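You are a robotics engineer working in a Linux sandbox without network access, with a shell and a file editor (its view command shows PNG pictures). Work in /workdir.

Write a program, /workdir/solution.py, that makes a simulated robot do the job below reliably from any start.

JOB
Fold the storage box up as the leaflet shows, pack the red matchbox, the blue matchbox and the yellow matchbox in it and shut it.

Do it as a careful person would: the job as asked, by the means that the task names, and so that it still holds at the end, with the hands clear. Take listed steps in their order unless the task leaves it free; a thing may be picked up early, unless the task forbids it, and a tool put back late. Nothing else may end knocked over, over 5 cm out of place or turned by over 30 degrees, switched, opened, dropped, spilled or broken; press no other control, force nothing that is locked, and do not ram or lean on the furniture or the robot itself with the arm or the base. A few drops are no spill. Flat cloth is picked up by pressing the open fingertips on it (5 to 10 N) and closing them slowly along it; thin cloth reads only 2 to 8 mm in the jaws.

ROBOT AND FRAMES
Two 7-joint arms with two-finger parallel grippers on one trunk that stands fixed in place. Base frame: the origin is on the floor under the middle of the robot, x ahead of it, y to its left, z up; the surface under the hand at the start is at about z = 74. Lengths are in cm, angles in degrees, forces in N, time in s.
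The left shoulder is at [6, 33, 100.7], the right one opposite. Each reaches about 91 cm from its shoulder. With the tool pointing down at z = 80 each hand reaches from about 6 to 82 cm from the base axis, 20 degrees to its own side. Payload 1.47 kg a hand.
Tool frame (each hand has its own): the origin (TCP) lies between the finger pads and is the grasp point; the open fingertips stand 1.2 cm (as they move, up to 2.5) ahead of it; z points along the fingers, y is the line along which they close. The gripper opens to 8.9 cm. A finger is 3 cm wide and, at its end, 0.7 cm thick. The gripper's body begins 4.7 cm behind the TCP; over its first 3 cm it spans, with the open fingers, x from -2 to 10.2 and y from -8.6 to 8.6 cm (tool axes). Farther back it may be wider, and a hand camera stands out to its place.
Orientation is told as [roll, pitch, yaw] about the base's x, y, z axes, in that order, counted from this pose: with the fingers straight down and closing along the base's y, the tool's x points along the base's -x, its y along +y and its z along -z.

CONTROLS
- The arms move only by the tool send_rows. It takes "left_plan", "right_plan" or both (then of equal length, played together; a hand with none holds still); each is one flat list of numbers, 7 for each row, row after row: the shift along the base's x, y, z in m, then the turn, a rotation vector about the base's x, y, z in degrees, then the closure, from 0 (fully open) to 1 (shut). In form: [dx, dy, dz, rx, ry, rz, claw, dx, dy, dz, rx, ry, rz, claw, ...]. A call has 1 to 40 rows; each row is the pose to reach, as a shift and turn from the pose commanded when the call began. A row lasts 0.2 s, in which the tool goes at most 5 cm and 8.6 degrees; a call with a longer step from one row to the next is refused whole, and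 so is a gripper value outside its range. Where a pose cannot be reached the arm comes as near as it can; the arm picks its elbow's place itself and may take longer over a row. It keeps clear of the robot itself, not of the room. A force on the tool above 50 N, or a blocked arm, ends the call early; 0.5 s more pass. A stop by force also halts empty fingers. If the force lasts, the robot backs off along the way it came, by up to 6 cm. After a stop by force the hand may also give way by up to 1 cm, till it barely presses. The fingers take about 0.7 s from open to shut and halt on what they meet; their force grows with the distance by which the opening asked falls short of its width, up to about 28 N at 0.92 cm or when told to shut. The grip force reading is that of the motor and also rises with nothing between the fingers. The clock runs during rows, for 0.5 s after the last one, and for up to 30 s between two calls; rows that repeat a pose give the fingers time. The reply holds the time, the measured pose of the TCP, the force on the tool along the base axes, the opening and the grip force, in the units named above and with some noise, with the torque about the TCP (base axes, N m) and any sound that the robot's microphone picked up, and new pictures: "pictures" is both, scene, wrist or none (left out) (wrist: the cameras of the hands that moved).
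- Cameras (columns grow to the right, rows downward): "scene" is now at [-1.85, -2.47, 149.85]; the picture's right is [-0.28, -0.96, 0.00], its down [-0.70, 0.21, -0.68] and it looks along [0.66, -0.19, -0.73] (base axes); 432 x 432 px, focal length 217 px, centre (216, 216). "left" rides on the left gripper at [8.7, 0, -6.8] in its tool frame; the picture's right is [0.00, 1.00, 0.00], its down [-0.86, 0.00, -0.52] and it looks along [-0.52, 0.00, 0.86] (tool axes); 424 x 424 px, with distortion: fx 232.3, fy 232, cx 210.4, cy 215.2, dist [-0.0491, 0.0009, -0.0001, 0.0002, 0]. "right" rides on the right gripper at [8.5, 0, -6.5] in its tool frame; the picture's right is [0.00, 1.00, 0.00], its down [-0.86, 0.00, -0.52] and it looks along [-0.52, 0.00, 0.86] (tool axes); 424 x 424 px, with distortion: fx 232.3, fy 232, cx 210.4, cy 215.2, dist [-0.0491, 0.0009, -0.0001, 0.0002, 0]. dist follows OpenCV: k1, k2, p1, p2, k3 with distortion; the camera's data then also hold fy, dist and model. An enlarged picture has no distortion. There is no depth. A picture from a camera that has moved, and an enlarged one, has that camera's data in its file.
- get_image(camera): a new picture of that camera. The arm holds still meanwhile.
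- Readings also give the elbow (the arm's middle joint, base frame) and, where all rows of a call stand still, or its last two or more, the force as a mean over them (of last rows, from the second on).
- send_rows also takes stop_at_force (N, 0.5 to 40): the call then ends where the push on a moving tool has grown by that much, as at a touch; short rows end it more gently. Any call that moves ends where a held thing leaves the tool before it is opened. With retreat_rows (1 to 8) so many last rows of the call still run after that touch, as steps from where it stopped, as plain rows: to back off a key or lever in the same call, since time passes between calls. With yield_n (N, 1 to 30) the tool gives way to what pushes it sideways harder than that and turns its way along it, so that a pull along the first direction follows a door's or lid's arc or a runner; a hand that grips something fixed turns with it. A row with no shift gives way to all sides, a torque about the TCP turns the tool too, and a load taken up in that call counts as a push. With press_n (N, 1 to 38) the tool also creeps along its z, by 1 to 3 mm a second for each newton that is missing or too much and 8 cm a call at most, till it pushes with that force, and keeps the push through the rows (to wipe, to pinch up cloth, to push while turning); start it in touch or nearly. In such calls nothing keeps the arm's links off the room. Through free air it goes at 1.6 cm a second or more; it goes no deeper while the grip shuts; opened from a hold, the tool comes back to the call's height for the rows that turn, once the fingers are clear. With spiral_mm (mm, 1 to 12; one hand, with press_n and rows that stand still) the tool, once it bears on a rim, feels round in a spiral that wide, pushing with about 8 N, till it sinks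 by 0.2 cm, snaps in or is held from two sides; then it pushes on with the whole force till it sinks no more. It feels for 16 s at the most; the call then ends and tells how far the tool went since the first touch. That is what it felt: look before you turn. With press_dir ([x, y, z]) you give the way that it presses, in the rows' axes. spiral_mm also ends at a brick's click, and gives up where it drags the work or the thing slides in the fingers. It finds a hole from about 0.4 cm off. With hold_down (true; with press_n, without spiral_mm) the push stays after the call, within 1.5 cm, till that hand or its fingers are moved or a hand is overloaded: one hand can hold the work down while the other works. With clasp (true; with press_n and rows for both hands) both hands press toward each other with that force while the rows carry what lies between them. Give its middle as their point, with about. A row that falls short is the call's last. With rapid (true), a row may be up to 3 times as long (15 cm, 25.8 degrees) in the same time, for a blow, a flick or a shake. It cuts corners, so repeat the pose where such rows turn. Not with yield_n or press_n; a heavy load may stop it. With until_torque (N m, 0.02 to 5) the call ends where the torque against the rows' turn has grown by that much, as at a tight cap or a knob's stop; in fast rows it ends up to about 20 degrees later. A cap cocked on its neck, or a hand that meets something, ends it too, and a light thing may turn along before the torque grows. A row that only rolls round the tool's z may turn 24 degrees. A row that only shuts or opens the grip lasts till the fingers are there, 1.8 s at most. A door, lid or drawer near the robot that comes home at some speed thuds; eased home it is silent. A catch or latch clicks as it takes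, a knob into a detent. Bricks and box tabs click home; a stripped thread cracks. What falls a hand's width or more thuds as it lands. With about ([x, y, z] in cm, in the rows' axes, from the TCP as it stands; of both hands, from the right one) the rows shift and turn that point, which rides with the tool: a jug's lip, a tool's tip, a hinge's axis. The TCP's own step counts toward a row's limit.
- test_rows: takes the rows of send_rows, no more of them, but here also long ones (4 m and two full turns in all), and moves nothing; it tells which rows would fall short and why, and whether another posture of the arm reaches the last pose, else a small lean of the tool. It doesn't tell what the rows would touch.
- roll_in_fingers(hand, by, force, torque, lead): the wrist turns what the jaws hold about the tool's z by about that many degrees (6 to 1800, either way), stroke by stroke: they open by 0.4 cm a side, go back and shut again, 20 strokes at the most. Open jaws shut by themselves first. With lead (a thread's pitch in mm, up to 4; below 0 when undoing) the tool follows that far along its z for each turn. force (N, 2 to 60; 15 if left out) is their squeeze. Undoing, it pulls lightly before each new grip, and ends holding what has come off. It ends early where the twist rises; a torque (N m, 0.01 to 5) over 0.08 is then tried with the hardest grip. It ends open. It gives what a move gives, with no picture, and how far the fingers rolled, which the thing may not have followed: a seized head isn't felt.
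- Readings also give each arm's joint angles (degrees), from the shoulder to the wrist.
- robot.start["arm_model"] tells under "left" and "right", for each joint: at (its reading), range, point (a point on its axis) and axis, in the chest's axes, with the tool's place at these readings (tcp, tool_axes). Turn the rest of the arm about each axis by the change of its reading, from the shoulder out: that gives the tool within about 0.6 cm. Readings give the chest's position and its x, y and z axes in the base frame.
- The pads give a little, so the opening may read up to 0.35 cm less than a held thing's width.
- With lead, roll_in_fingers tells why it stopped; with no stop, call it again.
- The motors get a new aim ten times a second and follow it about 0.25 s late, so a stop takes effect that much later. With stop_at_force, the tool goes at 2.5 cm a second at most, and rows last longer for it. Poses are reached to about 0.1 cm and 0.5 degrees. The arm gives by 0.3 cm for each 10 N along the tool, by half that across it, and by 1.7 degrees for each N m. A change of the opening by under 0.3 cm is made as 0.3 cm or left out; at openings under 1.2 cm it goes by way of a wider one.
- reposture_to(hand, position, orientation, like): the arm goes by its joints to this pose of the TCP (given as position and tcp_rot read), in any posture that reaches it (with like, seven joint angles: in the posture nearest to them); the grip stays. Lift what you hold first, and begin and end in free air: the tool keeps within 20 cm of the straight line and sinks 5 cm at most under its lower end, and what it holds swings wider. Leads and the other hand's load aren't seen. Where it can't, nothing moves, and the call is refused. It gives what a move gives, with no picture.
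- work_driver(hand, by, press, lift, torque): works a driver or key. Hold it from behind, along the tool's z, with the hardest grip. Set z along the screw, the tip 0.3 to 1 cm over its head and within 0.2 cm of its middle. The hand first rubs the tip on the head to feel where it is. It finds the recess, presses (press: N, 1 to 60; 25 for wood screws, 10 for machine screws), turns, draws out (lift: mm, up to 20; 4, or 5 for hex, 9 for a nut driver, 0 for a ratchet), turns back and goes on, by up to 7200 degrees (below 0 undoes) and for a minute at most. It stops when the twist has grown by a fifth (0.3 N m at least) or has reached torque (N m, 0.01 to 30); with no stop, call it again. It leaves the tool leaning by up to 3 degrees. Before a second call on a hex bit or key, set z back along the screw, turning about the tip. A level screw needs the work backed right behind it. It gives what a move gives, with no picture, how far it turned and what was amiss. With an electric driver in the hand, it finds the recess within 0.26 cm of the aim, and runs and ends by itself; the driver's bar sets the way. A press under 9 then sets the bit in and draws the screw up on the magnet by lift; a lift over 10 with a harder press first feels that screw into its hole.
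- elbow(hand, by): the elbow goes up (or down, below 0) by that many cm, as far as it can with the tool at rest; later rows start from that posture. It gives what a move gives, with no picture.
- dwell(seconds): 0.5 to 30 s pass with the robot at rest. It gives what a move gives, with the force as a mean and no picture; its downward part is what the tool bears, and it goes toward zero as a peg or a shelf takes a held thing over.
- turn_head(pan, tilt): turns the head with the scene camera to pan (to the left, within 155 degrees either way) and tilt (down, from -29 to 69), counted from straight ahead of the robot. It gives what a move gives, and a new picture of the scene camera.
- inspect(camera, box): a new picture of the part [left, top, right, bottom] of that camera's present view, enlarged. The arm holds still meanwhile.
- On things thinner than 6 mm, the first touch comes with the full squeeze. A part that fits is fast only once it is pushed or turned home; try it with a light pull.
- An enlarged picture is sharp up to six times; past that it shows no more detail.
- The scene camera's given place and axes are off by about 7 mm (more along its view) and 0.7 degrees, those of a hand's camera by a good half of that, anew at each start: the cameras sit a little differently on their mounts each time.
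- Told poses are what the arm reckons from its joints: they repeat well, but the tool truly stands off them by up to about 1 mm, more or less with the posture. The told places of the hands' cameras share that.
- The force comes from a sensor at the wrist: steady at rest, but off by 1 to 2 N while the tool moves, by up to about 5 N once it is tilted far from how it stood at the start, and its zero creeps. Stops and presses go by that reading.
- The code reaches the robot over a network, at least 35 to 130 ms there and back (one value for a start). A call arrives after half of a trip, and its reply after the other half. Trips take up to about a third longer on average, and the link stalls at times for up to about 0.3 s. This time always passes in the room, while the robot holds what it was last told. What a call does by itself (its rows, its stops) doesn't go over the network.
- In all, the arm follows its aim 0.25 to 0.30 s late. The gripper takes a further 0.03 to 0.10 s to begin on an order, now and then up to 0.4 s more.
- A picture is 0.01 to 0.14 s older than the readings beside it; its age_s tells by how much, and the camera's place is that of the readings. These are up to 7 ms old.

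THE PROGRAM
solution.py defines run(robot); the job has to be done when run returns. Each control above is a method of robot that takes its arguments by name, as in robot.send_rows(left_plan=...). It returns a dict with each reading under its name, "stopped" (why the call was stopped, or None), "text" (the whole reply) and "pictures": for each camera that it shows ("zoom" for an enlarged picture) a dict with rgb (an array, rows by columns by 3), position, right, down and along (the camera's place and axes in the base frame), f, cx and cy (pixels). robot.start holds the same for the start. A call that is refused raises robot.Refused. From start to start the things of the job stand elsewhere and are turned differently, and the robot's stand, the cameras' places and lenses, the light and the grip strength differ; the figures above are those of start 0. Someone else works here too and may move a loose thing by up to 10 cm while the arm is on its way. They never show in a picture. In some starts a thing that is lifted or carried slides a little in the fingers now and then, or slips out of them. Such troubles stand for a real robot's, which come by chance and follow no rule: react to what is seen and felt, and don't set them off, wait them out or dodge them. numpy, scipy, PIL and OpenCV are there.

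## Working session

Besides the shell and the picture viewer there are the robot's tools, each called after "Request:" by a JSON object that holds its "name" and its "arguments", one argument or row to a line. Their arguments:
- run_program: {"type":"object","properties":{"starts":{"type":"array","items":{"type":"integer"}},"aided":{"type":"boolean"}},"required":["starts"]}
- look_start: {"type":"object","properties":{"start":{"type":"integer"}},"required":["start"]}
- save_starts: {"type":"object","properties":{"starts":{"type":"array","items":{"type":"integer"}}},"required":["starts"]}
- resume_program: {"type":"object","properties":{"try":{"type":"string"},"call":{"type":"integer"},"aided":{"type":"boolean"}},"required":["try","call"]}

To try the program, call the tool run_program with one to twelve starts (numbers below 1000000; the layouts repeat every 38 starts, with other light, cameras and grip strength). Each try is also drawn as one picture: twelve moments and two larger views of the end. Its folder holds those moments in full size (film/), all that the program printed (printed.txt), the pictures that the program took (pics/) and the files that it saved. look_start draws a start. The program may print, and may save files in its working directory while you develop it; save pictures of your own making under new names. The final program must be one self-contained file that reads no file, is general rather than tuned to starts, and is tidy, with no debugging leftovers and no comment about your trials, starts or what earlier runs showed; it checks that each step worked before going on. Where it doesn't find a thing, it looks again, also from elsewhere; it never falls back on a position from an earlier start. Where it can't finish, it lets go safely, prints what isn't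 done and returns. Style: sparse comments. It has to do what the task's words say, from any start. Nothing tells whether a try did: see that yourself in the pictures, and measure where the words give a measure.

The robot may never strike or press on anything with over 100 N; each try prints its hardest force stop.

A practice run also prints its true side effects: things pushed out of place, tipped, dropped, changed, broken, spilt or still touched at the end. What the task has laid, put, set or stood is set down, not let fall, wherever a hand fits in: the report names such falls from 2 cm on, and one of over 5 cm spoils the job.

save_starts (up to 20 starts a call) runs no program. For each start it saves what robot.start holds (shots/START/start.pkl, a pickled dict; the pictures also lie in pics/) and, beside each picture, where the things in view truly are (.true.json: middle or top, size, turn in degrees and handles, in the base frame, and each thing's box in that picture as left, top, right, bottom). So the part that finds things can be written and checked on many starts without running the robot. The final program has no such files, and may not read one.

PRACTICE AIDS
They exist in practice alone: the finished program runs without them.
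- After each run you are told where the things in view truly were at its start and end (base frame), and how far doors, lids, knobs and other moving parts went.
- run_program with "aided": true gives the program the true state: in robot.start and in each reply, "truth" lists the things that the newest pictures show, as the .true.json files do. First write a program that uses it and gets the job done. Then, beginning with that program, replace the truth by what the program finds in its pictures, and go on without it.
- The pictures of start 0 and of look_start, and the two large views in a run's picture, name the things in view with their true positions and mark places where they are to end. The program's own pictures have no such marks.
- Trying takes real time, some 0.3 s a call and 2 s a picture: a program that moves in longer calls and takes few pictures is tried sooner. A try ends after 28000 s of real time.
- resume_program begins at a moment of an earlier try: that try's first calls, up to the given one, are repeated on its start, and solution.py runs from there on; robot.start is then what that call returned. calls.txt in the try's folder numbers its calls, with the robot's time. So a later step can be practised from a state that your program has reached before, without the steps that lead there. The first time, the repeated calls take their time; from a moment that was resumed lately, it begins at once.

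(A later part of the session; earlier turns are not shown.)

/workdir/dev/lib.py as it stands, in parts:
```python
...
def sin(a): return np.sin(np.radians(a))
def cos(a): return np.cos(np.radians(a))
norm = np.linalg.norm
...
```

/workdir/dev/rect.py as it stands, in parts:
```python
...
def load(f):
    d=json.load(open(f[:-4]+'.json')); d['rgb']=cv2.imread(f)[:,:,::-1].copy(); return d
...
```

View /workdir/tmp/m.png

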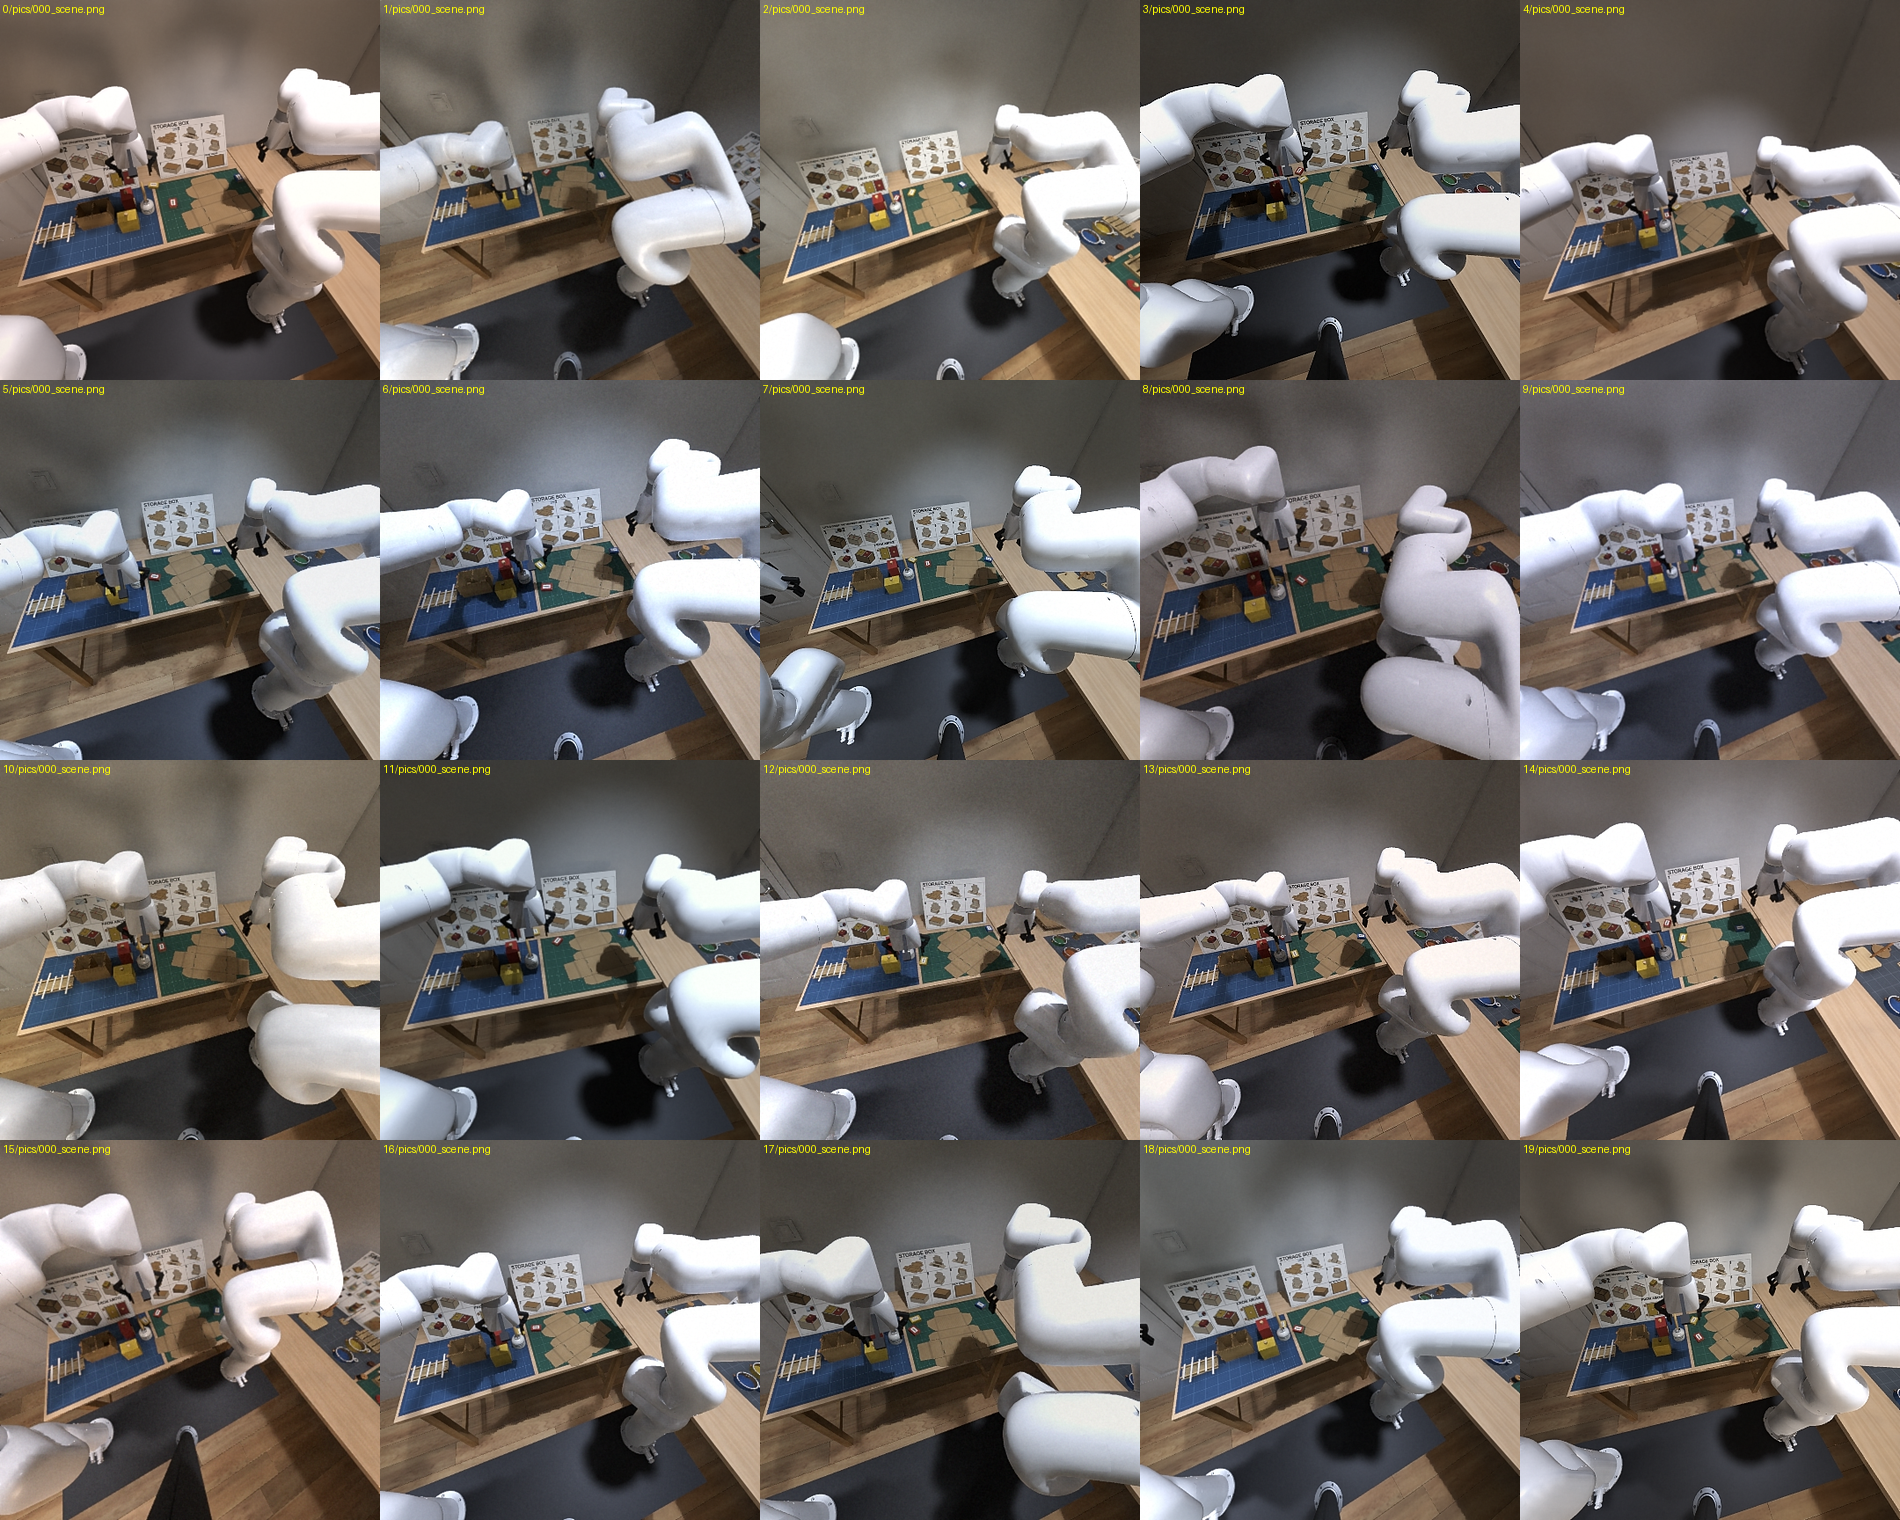

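```bash
cd /workdir; python3 - <<'E'
import json,pickle,numpy as np,glob,cv2
for n in (0,8,13,15):
    T={}
    for c in ('scene','left','right'):
        d=json.load(open(f'shots/{n}/pics/000_{c}.true.json'))
        for t in d['things']: T[t['name']]=t
    for k,t in T.items():
        if 'storage' not in k and 'match' not in k: print(n,{a:b for a,b in t.items() if a not in('box','pixels')})
print(T['storage box']); print(T['storage box front wall']); print(T['red matchbox'])
f=sorted(glob.glob('runs/038_start0/pics/*zoom*.png'))[-1]; print(f,cv2.imread(f).shape, open(f[:-4]+'.json').read()[:400])
s=pickle.load(open('shots/4/start.pkl','rb')); print(s.keys()); print(s['arm_model']['right']); print({k:v for k,v in s['pictures']['right'].items() if k!='rgb'})
E
grep -l "press_n=4" dev/e*.py; tail -n 25 dev/e8.py
```

```text
0 {'name': 'short paste brush', 'centre': [59.4, 1.5, 83.6], 'size': [1.3, 1.3, 16.8], 'yaw': -90.0, 'tilt': 6, 'foot_top_z': [75.1, 92.0]}
0 {'name': 'yellow little drawer', 'centre': [51.0, 10.5, 79.2], 'size': [5.5, 7.9, 10.3], 'yaw': 0.0, 'tilt': 0, 'foot_top_z': [74.0, 84.3]}
0 {'name': 'glue pot', 'centre': [58.5, 1.5, 77.3], 'size': [6.4, 6.4, 6.6], 'yaw': -90.0, 'tilt': 0, 'foot_top_z': [74.0, 80.6]}
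0 {'name': 'red little drawer', 'centre': [64.5, 10.0, 79.2], 'size': [5.5, 7.9, 10.3], 'yaw': -86.0, 'tilt': 0, 'foot_top_z': [74.0, 84.3]}
8 {'name': 'short paste brush', 'centre': [49.4, 6.5, 83.6], 'size': [1.3, 1.3, 16.8], 'yaw': -90.0, 'tilt': 6, 'foot_top_z': [75.1, 92.0]}
8 {'name': 'glue pot', 'centre': [48.5, 6.5, 77.3], 'size': [6.4, 6.4, 6.6], 'yaw': -90.0, 'tilt': 0, 'foot_top_z': [74.0, 80.6]}
8 {'name': 'yellow little drawer', 'centre': [41.0, 15.5, 79.2], 'size': [5.5, 7.9, 10.3], 'yaw': 0.0, 'tilt': 0, 'foot_top_z': [74.0, 84.3]}
13 {'name': 'short paste brush', 'centre': [64.4, 6.5, 83.6], 'size': [1.3, 1.3, 16.8], 'yaw': -90.0, 'tilt': 6, 'foot_top_z': [75.1, 92.0]}
13 {'name': 'yellow little drawer', 'centre': [56.0, 15.5, 79.2], 'size': [5.5, 7.9, 10.3], 'yaw': 0.0, 'tilt': 0, 'foot_top_z': [74.0, 84.3]}
13 {'name': 'glue pot', 'centre': [63.5, 6.5, 77.3], 'size': [6.4, 6.4, 6.6], 'yaw': -90.0, 'tilt': 0, 'foot_top_z': [74.0, 80.6]}
13 {'name': 'red little drawer', 'centre': [69.5, 15.0, 79.2], 'size': [5.5, 7.9, 10.3], 'yaw': -86.0, 'tilt': 0, 'foot_top_z': [74.0, 84.3]}
15 {'name': 'short paste brush', 'centre': [44.4, 1.5, 83.6], 'size': [1.3, 1.3, 16.8], 'yaw': -90.0, 'tilt': 6, 'foot_top_z': [75.1, 92.0]}
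15 {'name': 'glue pot', 'centre': [43.5, 1.5, 77.3], 'size': [6.4, 6.4, 6.6], 'yaw': -90.0, 'tilt': 0, 'foot_top_z': [74.0, 80.6]}
15 {'name': 'yellow little drawer', 'centre': [36.0, 10.5, 79.2], 'size': [5.5, 7.9, 10.3], 'yaw': 0.0, 'tilt': 0, 'foot_top_z': [74.0, 84.3]}
{'name': 'storage box', 'centre': [32.5, -21.2, 74.1], 'size': [17.1, 10.7, 0.2], 'yaw': -96.0, 'tilt': 0, 'foot_top_z': [74.0, 74.2], 'box': [321, -9, 435, 102]}
def run(robot):
    b = Bot(robot); snap(b, V(45,-26,77))
    c, B = b.frame(); R = b.ori('left')
    b.go('right', b.pos('right') + V(0, 0, 1)); b.go('right', b.pos('right') + B @ V(-1, 4, -0.5))
    b.go('right', b.pos('right') + V(0, 0, -1.5), v=0.2, stop_at_force=2)
    b.go('right', press_n=10, hold_down=True, press_dir=[0, 0, -1], hold=3); b.show('hold')
    c, B = b.frame(); R = B @ tool((0, 1, -1.2), (0, 1, 1))
    def P(a, r=3.6):
        t = np.radians(a); return (tcp(c + B @ V(-4.5, -5.35 - r * np.cos(t) - 0.7 * np.sin(t), r * np.sin(t) - 0.7 * np.cos(t)), R), R, 1)
    b.move({'left': [P(a) for a in range(40, 121, 10)]}, v=0.6); rep(b, 'left', 'a')
    for a in range(124, 170, 3):
        b.move({'left': [P(a)]}, v=0.6, hold=1); rep(b, 'left', 'a%d' % a)
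        if np.linalg.norm(b.force('left')) > 7: break
    top = a; b.show()
    for wait in (30, 60, 0, 0, 0, 0):
        b.move({'left': [P(a) for a in list(range(top, 39, -15))[::-1]]}, v=1, hold=1)
        for k in range(wait // 30): b.note(robot.dwell(seconds=30))
        rep(b, 'left', 'held %d' % wait)
        b.move({'left': [P(a) for a in range(top, 39, -15)]}, v=1, hold=3); rep(b, 'left', '  back')
    b.note(robot.dwell(seconds=30)); rep(b, 'left', '  later')Traceback (most recent call last):
  File "<stdin>", line 9, in <module>
KeyError: 'storage box front wall'
```

```bash
cd /workdir; python3 - <<'E'
import json,pickle,numpy as np,glob,cv2
f=sorted(glob.glob('runs/038_start0/pics/*.png'))[-2]; print(f,cv2.imread(f).shape, json.load(open(f[:-4]+'.json')))
s=pickle.load(open('shots/4/start.pkl','rb')); print(list(s.keys())); print(s['arm_model']['right']); print({k:v for k,v in s['pictures']['right'].items() if k!='rgb'})
E
grep -n "press_n" dev/e[1-6].py | cut -c1-220; cat runs/010_start0/calls.txt | head -18 | cut -c1-160
```

```text
runs/038_start0/pics/302_zoom.png (432, 432, 3) {'position': [-1.85, -2.47, 149.85], 'right': [-0.2835, -0.959, 0.0], 'down': [-0.7, 0.207, -0.6835], 'along': [0.6554, -0.1938, -0.73], 'f': 1043.1, 'cx': 105.6, 'cy': 76.8, 'age_s': 0.091}
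['stopped', 'text', 't', 'left_position', 'left_tcp_rot', 'left_wrist_force', 'left_wrist_torque', 'left_grip_width', 'left_grasp_force', 'left_joint angles', 'left_elbow', 'right_position', 'right_tcp_rot', 'right_wrist_force', 'right_wrist_torque', 'right_grip_width', 'right_grasp_force', 'right_joint angles', 'right_elbow', 'chest position', 'chest axes', 'head pan, tilt', 'pictures', 'arm_model']
{'at': [-74.7, -17.14, 55.54, 117.3, 14.63, 73.08, 155.15], 'range': [[-175.0, 175.0], [-116.0, 118.0], [-175.0, 175.0], [-3.0, 181.0], [-175.0, 175.0], [-95.0, 178.0], [-175.0, 175.0]], 'point': [[6.0, -33.0, 0.0], [6.0, -33.0, 0.0], [3.72, -24.67, 28.0], [8.65, -26.27, 28.87], [41.21, -39.1, 26.11], [41.21, -39.1, 26.11], [48.12, -42.3, 16.42]], 'axis': [[0.0, 0.0, 1.0], [0.9646, 0.2639, 0.0], [-0.0778, 0.2843, 0.9556], [0.3378, 0.9093, -0.243], [0.8692, -0.4004, -0.2902], [0.418, 0.9084, -0.0014], [0.0003, -0.0017, -1.0]], 'slides': [False, False, False, False, False, False, False], 'tcp': [48.13, -42.32, 1.44], 'tool_axes': [[-1.0, -0.0024, -0.0003], [-0.0024, 1.0, -0.0017], [0.0003, -0.0017, -1.0]]}
{'position': array([ 39.48, -42.25, 108.81]), 'right': array([-0.0017,  1.    , -0.0011]), 'down': array([0.8552, 0.002 , 0.5184]), 'along': array([ 0.5184, -0.    , -0.8552]), 'f': 232.3, 'cx': 210.4, 'cy': 215.2, 'fy': 232.0, 'dist': array([-0.0491,  0.0009, -0.0001,  0.0002,  0.    ]), 'model': 'radial', 'age_s': 0.102}
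dev/e3.py:6:    b.go('right', press_n=6); b.show('press'); state(b)
dev/e3.py:8:    b.go('right', V(46, -24, p[2]), rpy(0, 0, 0), v=1, w=2, press_n=6); b.show('drag'); state(b)
dev/e3.py:17:    b.go('left', press_n=12, hold_down=True, press_dir=[0, 0, -1], hold=3); b.show('hold')
dev/e5.py:11:        b.go('right', press_n=F, press_dir=[0, 0, -1], hold=4)
dev/e5.py:13:        b.go('right', p + V(0, 4 * sgn, 0), v=v, press_n=F, press_dir=[0, 0, -1]); sgn = -sgn
dev/e6.py:11:    b.go('left', press_n=10, hold_down=True, press_dir=[0, 0, -1], hold=3); b.show('hold')
1 2.6 s send_rows
2 4.2 s send_rows
3 5.4 s send_rows
4 9.2 s send_rows
5 10.0 s send_rows
6 11.0 s send_rows
7 12.4 s send_rows
8 13.7 s send_rows
9 16.5 s send_rows
10 17.4 s send_rows
11 18.4 s send_rows
12 19.9 s send_rows
13 21.1 s send_rows
14 22.3 s send_rows
15 23.2 s send_rows
16 25.2 s send_rows
17 29.0 s send_rows
18 31.3 s send_rows
```

```bash
cd /workdir; cat dev/e5.py; sed -n 1,12p dev/e6.py; cat runs/006_start0/printed.txt | head -20 | cut -c1-200;  cat runs/007_start0/printed.txt | head -12 | cut -c1-200
```

```text
def run(robot):
    b = Bot(robot)
    sgn = 1
    for name, R, cl, off, F, v in (
        ('open F3 v1', rpy(0, 0, 0), 0, 1.22, 3, 0.2), ('open F10 v1', rpy(0, 0, 0), 0, 1.22, 10, 0.2), ('open F10 v5', rpy(0, 0, 0), 0, 1.22, 10, 1), ('open F20 v2', rpy(0, 0, 0), 0, 1.22, 20, 0.4),
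        ('open p30 F6', rpy(0, -30, 0), 0, 1.22, 6, 0.4), ('open p60 F6', rpy(0, -55, 0), 0, 1.22, 6, 0.4),
        ('shut F6', rpy(0, 0, 0), 1, 2.46, 6, 0.4), ('shut r30 F6', rpy(30, 0, 0), 1, 2.46, 6, 0.4), ('shut p30 F6', rpy(0, -30, 0), 1, 2.46, 6, 0.4)):
        c, B = b.frame()
        b.go('right', tcp(c + V(0, 0, 2), R, (0, 0, off)), R, cl, hold=2)
        b.go('right', b.pos('right') - V(0, 0, 3), v=0.3, stop_at_force=1.5)
        b.go('right', press_n=F, press_dir=[0, 0, -1], hold=4)
        p = b.pos('right'); c = b.frame()[0]
        b.go('right', p + V(0, 4 * sgn, 0), v=v, press_n=F, press_dir=[0, 0, -1]); sgn = -sgn
        print(name, 'hand', b.pos('right') - p, 'box', b.frame()[0] - c, 'F', b.force('right'), 'z', p[2])
        b.go('right', b.pos('right') + V(0, 0, 3))
def run(robot):
    b = Bot(robot)
    drag(b, 'right', (43.3, -26))
    b.go('right', V(40, -45, 95), c=1)
    c, B = b.frame()
    RL = tool((-0.15, -0.6, -1), (1, 0, 0))
    b.go('left', R=rpy(0, 0, 120)); b.go('left', R=rpy(0, 0, 180))
    b.go('left', tcp(c + V(2, 3, 25), RL), RL, 1)
    b.go('left', tcp(c + V(2, 3, 1.5), RL), RL, 1)
    b.go('left', tcp(c + V(2, 3, -1), RL), RL, 1, v=0.2, stop_at_force=3)
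    b.go('left', press_n=10, hold_down=True, press_dir=[0, 0, -1], hold=3); b.show('hold')
    R = B @ tool((0, 1, -1), (0, -1, -1))
press r p[ 47.67 -50.75  76.44] F[0.4 0.1 2.2] w0.00 | [47.3, -29.5, 74.1] -89.0 0 |  
edge r p[ 47.65 -50.56  76.44] F[-1.2  1.4  3.4] w0.00 | [47.3, -29.5, 74.1] -89.0 0 |  stopped in row 5 (right hand): touch
push r p[ 47.66 -50.51  76.44] F[ 0.1 -1.5  2.7] w0.00 | [47.3, -29.5, 74.1] -89.0 0 |  
a1 r p[ 47.66 -50.55  76.56] F[0.3 0.4 0.1] w0.00 | [47.3, -29.5, 74.1] -89.0 0 |  
a2 r p[ 47.63 -50.51  76.7 ] F[ 0.6  0.  -0.1] w0.00 | [47.3, -29.5, 74.1] -89.0 0 |  
a4 r p[ 47.69 -50.48  77.09] F[ 0.4  0.  -0.2] w0.00 | [47.3, -29.5, 74.1] -89.0 0 |  
a7 r p[ 47.64 -50.36  77.72] F[ 0.4 -0.3 -0.3] w0.00 | [47.3, -29.5, 74.1] -89.0 0 |  
a10 r p[ 47.69 -50.21  78.36] F[ 0.3  0.3 -0.2] w0.00 | [47.3, -29.5, 74.1] -89.0 0 |  
a15 r p[ 47.69 -49.94  79.24] F[ 0.6 -0.2  0.2] w0.00 | [47.3, -29.5, 74.1] -89.0 0 |  
a20 r p[ 47.63 -49.54  80.18] F[ 0.3  0.1 -0.3] w0.00 | [47.3, -29.5, 74.1] -89.0 0 |  
a30 r p[ 47.61 -48.48  81.95] F[ 0.3 -0.1 -0.1] w0.00 | [47.4, -29.5, 74.1] -89.0 0 |  
a40 r p[ 47.56 -47.18  83.52] F[0.4 0.1 0.1] w0.00 | [47.4, -29.5, 74.1] -89.0 0 |  
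off r p[ 47.63 -53.31  83.44] F[0.7 0.1 0. ] w0.00 | [47.4, -29.5, 74.1] -89.0 0 |  
later r p[ 47.63 -53.3   83.44] F[0.6 0.2 0. ] w0.00 | [47.4, -29.5, 74.1] -89.0 0 |  
low r p[ 47.73 -50.19  76.48] F[0.3 0.2 0.1] w0.00 | [47.3, -29.5, 74.1] -89.0 0 |  
x20.50 r p[ 47.71 -49.85  76.48] F[ 0.4 -0.1  0.1] w0.00 | [47.3, -29.5, 74.1] -89.0 0 |  
x20.35 r p[ 47.74 -49.77  76.52] F[ 0.6 -0.5  0.9] w0.00 | [47.3, -29.5, 74.1] -89.0 0 |  
x20.20 r p[ 47.71 -49.66  76.59] F[ 0.7 -1.6  3. ] w0.00 | [47.3, -29.5, 74.1] -89.0 0 |  
x20.05 r p[ 47.67 -49.47  76.62] F[ 1.2 -1.7  2.7] w0.00 | [47.3, -29.5, 74.1] -89.0 0 |  
x19.90 r p[ 47.7  -49.41  76.61] F[-0.3 -2.1  4.8] w0.00 | [47.3, -29.5, 74.1] -89.0 0 |  
a1 r p[ 47.67 -49.24  76.63] F[0.7 0.2 0.1] w0.00 | [47.3, -29.5, 74.1] -89.0 0 |  
a2 r p[ 47.66 -49.24  76.9 ] F[0.2 0.1 0.1] w0.00 | [47.3, -29.5, 74.1] -89.0 0 |  
a4 r p[ 47.69 -49.14  77.29] F[ 0.6  0.  -0.1] w0.00 | [47.3, -29.5, 74.1] -89.0 0 |  
a7 r p[ 47.65 -49.08  77.88] F[ 0.5  0.3 -0.2] w0.00 | [47.3, -29.5, 74.1] -89.0 0 |  
a10 r p[ 47.67 -48.95  78.36] F[0.5 0.2 0. ] w0.00 | [47.3, -29.5, 74.1] -89.0 0 |  
a15 r p[ 47.62 -48.6   79.35] F[0.3 0.1 0. ] w0.00 | [47.4, -29.5, 74.1] -89.0 0 |  
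```

```bash
cd /workdir; grep -n -A16 "def drag" dev/lib_old.py; grep -l "open F3" runs/*/printed.txt | xargs cat | cut -c1-150; grep -h "drag" runs/00[89]_start0/printed.txt runs/010_start0/printed.txt | cut -c1-170
```

```text
87:def drag(b, h, goal, yaw=-90, F=4):
88-    for k in range(8):
89-        c, B = b.frame(); d = V(goal[0] - c[0], goal[1] - c[1], 0); da = yaw - b.truth['storage box']['yaw']
90-        if np.linalg.norm(d) < 0.35 and abs(da) < 1.5: break
91-        d = d * min(1, 6 / np.linalg.norm(d))
92-        R = rpy(0, 0, 0); p = c + B @ V(0, 3, 0) - d * 0.5
93-        b.go(h, p + V(0, 0, 2.2), R, 0)
94-        b.go(h, p + V(0, 0, 0), v=0.3, stop_at_force=1.5)
95-        b.go(h, press_n=F, hold=2)
96-        b.go(h, b.pos(h) + 2.1 * d, rot('z', 1.3 * da) @ R, v=0.8, w=2, press_n=F)
97-        b.go(h, b.pos(h) + V(0, 0, 1.5)); rep(b, h, 'drag')
open F3 v1 hand [-0.05  4.07  0.03] box [0.1 1.3 0. ] F [-0.4 -0.7  3.3] z 75.41
open F10 v1 hand [ 0.09 -3.84 -0.1 ] box [ 0.2 -1.9  0. ] F [-1.3  4.8 10.4] z 75.42
open F10 v5 hand [ 0.    3.67 -0.08] box [0.1 1.7 0. ] F [-0.3 -3.   7.4] z 75.39
open F20 v2 hand [ 0.36 -2.59  0.01] box [ 0.4 -1.2  0. ] F [-1.1  0.   3.6] z 75.38
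open p30 F6 hand [-0.04  3.82 -0.04] box [-0.1  1.8  0. ] F [-0.6 -1.7  6.2] z 75.99
open p60 F6 hand [-0.17 -4.03 -0.05] box [0. 0. 0.] F [-1.1  3.6  7.1] z 76.88
shut F6 hand [-0.03  3.96  0.  ] box [0.2 1.8 0. ] F [-1.  -2.   6.8] z 76.64
shut r30 F6 hand [ 0.09 -3.91  0.  ] box [ 0.2 -2.   0. ] F [-0.1  2.8  5. ] z 76.48
shut p30 F6 hand [-0.02  3.88 -0.02] box [0.1 1.7 0. ] F [ 0.2 -2.6  5.5] z 77.04
drag r p[ 46.06 -25.52  76.78] F[0.4 0.2 0.1] w8.88 | [45.4, -29.6, 74.1] -88.0 0 |  
drag r p[ 45.04 -23.74  76.78] F[0.2 0.1 0.2] w8.88 | [43.6, -27.0, 74.1] -89.0 0 |  
drag r p[ 46.04 -25.33  76.71] F[0.4 0.1 0.1] w8.88 | [43.4, -26.2, 74.1] -89.0 0 |  
```

```bash
cd /workdir; cat > dev/clear.py <<'E'
import json,numpy as np,sys
from scipy.spatial.transform import Rotation as Rot
DOWN=np.diag([-1.,1,-1])
def turn(v): return Rot.from_rotvec(np.radians(v)).as_matrix()
def axes(q): return turn([-q[4],q[3],0])@turn([0,0,q[5]])@DOWN
def box(x,y,d,n=3): return np.array([(a,b,-c) for a in np.linspace(*x,n) for b in np.linspace(*y,n) for c in np.linspace(*d,n)])
def hull(w):
    P=[]
    for s in (1,-1):
        P+=[box((-1.55,1.55),(s*w/2,s*(w/2+.6)),(0,3.7)),box((-1,1),(s*w/2,s*(w/2+1.4)),(.9,4.4))]
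        e=5.3+.37*w
        P+=[np.array([(x,s*(w/2+1.3+(e-w/2-1.3)*f),-(4.2+1.8*f)) for x in(-1.5,1.5) for f in np.linspace(0,1,5)]),box((-1.5,1.5),(s*5,s*e),(6,8))]
    P+=[box((-2,3.6),(-5,5),(6.9,17),6),box((3,10.9),(-2.2,2.2),(7.8,12.5),4),box((-5.5,-2),(-2.5,2.5),(10.3,14.5))]
    P+=[np.array([(4.6*np.cos(a),4.6*np.sin(a),-d) for a in np.linspace(0,6.28,13) for d in np.linspace(17,32,8)])]
    return np.concatenate(P)
def sdbox(P,c,h):
    d=abs(P-c)-h; return np.linalg.norm(np.maximum(d,0),axis=1)+np.minimum(d.max(1),0)
def sdcyl(P,c,r,z):
    d=np.stack([np.linalg.norm(P[:,:2]-c,axis=1)-r,P[:,2]-z],1); return np.linalg.norm(np.maximum(d,0),axis=1)+np.minimum(d.max(1),0)
def clearance(q,edge,sh,H=None):
    P=q[:3]+(hull(q[6]) if H is None else H)@axes(q).T
    o=np.array([edge,sh,0])
    D={'pot':sdcyl(P,o[:2]+(21.5,1.5),3.2,80.6),'brush':sdcyl(P,o[:2]+(22.9,1.5),1.2,92),'ydr':sdbox(P,o+(14,10.5,79.2),np.array([2.75,3.95,5.15])),'rdr':sdbox(P,o+(27.5,10,79.2),np.array([3.95,2.75,5.15]))}
    k=min(D,key=lambda k:D[k].min()); return D[k].min(),k
def stretch(q,side=-1):
    z=axes(q)[:,2]; v=q[:3]-26.9*z-(6,33*side,100.7); a=v@z
    return np.hypot(a,np.linalg.norm(v-a*z)-7.6)
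EDGE={0:37,1:47,2:42,3:27,4:47,5:47,6:37,7:42,8:27,9:42,10:37,11:37,12:47,13:42,14:27,15:22,16:42,17:42,18:37,19:37}
def truth(n):
    T={}
    for c in ('scene','left','right'):
        for t in json.load(open(f'/workdir/shots/{n}/pics/000_{c}.true.json'))['things']: T[t['name']]=t
    return T
if __name__=='__main__':
  for n in range(20):
    T=truth(n); g=T.get('glue pot'); 
    if not g: print(n,[ (k,t['centre']) for k,t in T.items() if 'stor' not in k and 'match' not in k]); continue
    edge,sh=g['centre'][0]-21.5,g['centre'][1]-1.5
    out=''
    for k in ('red','yellow'):
        t=T[k+' matchbox']; C=[]
        for j in range(4):
            yaw=(t['yaw']+90*j+20)%360-20; w=(3.8,5.4)[j%2]+1.6
            for lam in range(-30,41,5):
                u=np.array([np.cos(np.radians(yaw)),np.sin(np.radians(yaw))])
                q=np.array([*t['centre'][:2],74.3+1.55*abs(np.sin(np.radians(lam))),*(lam*u),yaw,w])
                if stretch(q)>64 or yaw>310: continue
                P=q[:3]+hull(w)@axes(q).T; P=P[(P[:,2]<93)]
                over=np.maximum(P[:,1]-(sh-4),0).max()
                C.append((over+abs(lam)*.03,clearance(q,edge,sh),yaw,lam))
        if not C: out+=f' {k} NONE'; continue
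        c=min(C); best=max(C,key=lambda c:c[1][0])
        out+=f' | {k[0]} {t["centre"][0]-edge:5.1f} {t["centre"][1]-sh:5.1f} clr {c[1][0]:5.1f} {c[1][1]:5s} yaw {c[2]:3.0f} lam {c[3]:3d} best {best[1][0]:4.1f}'
    print(f'{n:2d}',edge,sh,out)
E
python3 dev/clear.py
```

```text
 0 37.0 0.0  | r  21.5 -11.3 clr   5.7 pot   yaw  83 lam   0 best  8.4 | y  37.0  -3.6 clr   5.9 pot   yaw  72 lam -20 best  6.2
 1 47.0 0.0  | r  34.3 -13.4 clr   8.6 pot   yaw  39 lam -20 best  8.7 | y  32.4   2.0 clr  -0.7 brush yaw  56 lam -30 best -0.7
2 [('short edging strip', [61.5, 45.2, 75.7]), ('long edging strip', [61.5, 42.1, 75.7]), ('little chest', [64.5, 30.7, 78.4])]
 3 27.0 5.0  | r  42.7  -3.8 clr   8.6 rdr   yaw  56 lam -25 best  9.4 | y  35.0  -5.1 clr   8.7 pot   yaw 114 lam -20 best  8.8
 4 47.0 0.0  | r  31.1  -0.3 clr  -1.3 pot   yaw   7 lam -20 best -0.9 | y  36.6  -7.4 clr   4.7 pot   yaw 212 lam  40 best  5.3
 5 47.0 5.0  | r  23.0  -8.0 clr   3.6 pot   yaw  65 lam -15 best  3.9 | y  29.6  -0.2 clr  -2.0 pot   yaw 214 lam  40 best -1.0
 6 37.0 5.0  | r  12.8  -8.8 clr   7.7 pot   yaw  77 lam -10 best  8.0 | y  28.4  -7.7 clr   6.9 brush yaw 119 lam -15 best  7.0
7 [('short edging strip', [61.5, 45.2, 75.7]), ('long edging strip', [61.5, 42.1, 75.7]), ('little chest', [64.5, 30.7, 78.4]), ('yellow little drawer', [56.0, 15.5, 79.2])]
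 8 27.0 5.0  | r  25.6  -9.8 clr   4.4 brush yaw 125 lam   0 best  7.1 | y  29.2   1.1 clr  -1.5 pot   yaw  66 lam -20 best  1.5
9 [('short paste brush', [64.4, 1.5, 83.6]), ('yellow little drawer', [56.0, 10.5, 79.2])]
10 37.0 5.0  | r  30.0  -8.8 clr   6.1 brush yaw  94 lam  -5 best  7.1 | y  33.1   1.7 clr  -0.2 pot   yaw  55 lam -30 best  1.0
11 37.0 5.0  | r  34.1 -13.3 clr   8.2 pot   yaw  49 lam   0 best 12.3 | y  44.2  -2.1 clr   4.5 brush yaw 189 lam  35 best  4.5
12 47.0 5.0  | r  36.1  -4.1 clr   2.4 pot   yaw 207 lam  40 best  2.8 | y  15.0  -6.3 clr   4.8 pot   yaw  72 lam -20 best  5.0
13 42.0 5.0  | r  38.8  -2.2 clr   4.3 rdr   yaw 212 lam  40 best  4.3 | y  21.3  -6.7 clr   3.8 pot   yaw  97 lam -20 best  4.0
14 27.0 5.0  | r  43.5  -2.3 clr   8.6 rdr   yaw  69 lam -20 best 10.0 | y  29.5  -9.2 clr   3.8 pot   yaw  69 lam  -5 best  7.5
15 22.0 0.0  | r  33.6  -9.5 clr   5.3 pot   yaw  49 lam -10 best 12.0 | y  30.9  -0.7 clr   2.4 pot   yaw 113 lam -20 best  2.6
16 42.0 0.0  | r  29.3  -9.4 clr   4.9 pot   yaw  75 lam  -5 best  7.0 | y  29.4  -0.6 clr   0.2 pot   yaw  92 lam -25 best  0.4
17 42.0 0.0  | r  23.9  -8.2 clr   5.1 pot   yaw 117 lam -15 best  5.3 | y  31.6 -10.4 clr   7.5 brush yaw 101 lam   0 best  9.8
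18 [('short edging strip', [56.5, 35.2, 75.7]), ('long edging strip', [56.5, 32.1, 75.7]), ('little chest', [59.5, 20.7, 78.4])]
19 37.0 0.0  | r  18.1  -9.1 clr   4.5 pot   yaw 110 lam  -5 best  4.9 | y  31.5  -8.4 clr   3.4 pot   yaw  57 lam -15 best  8.8
```

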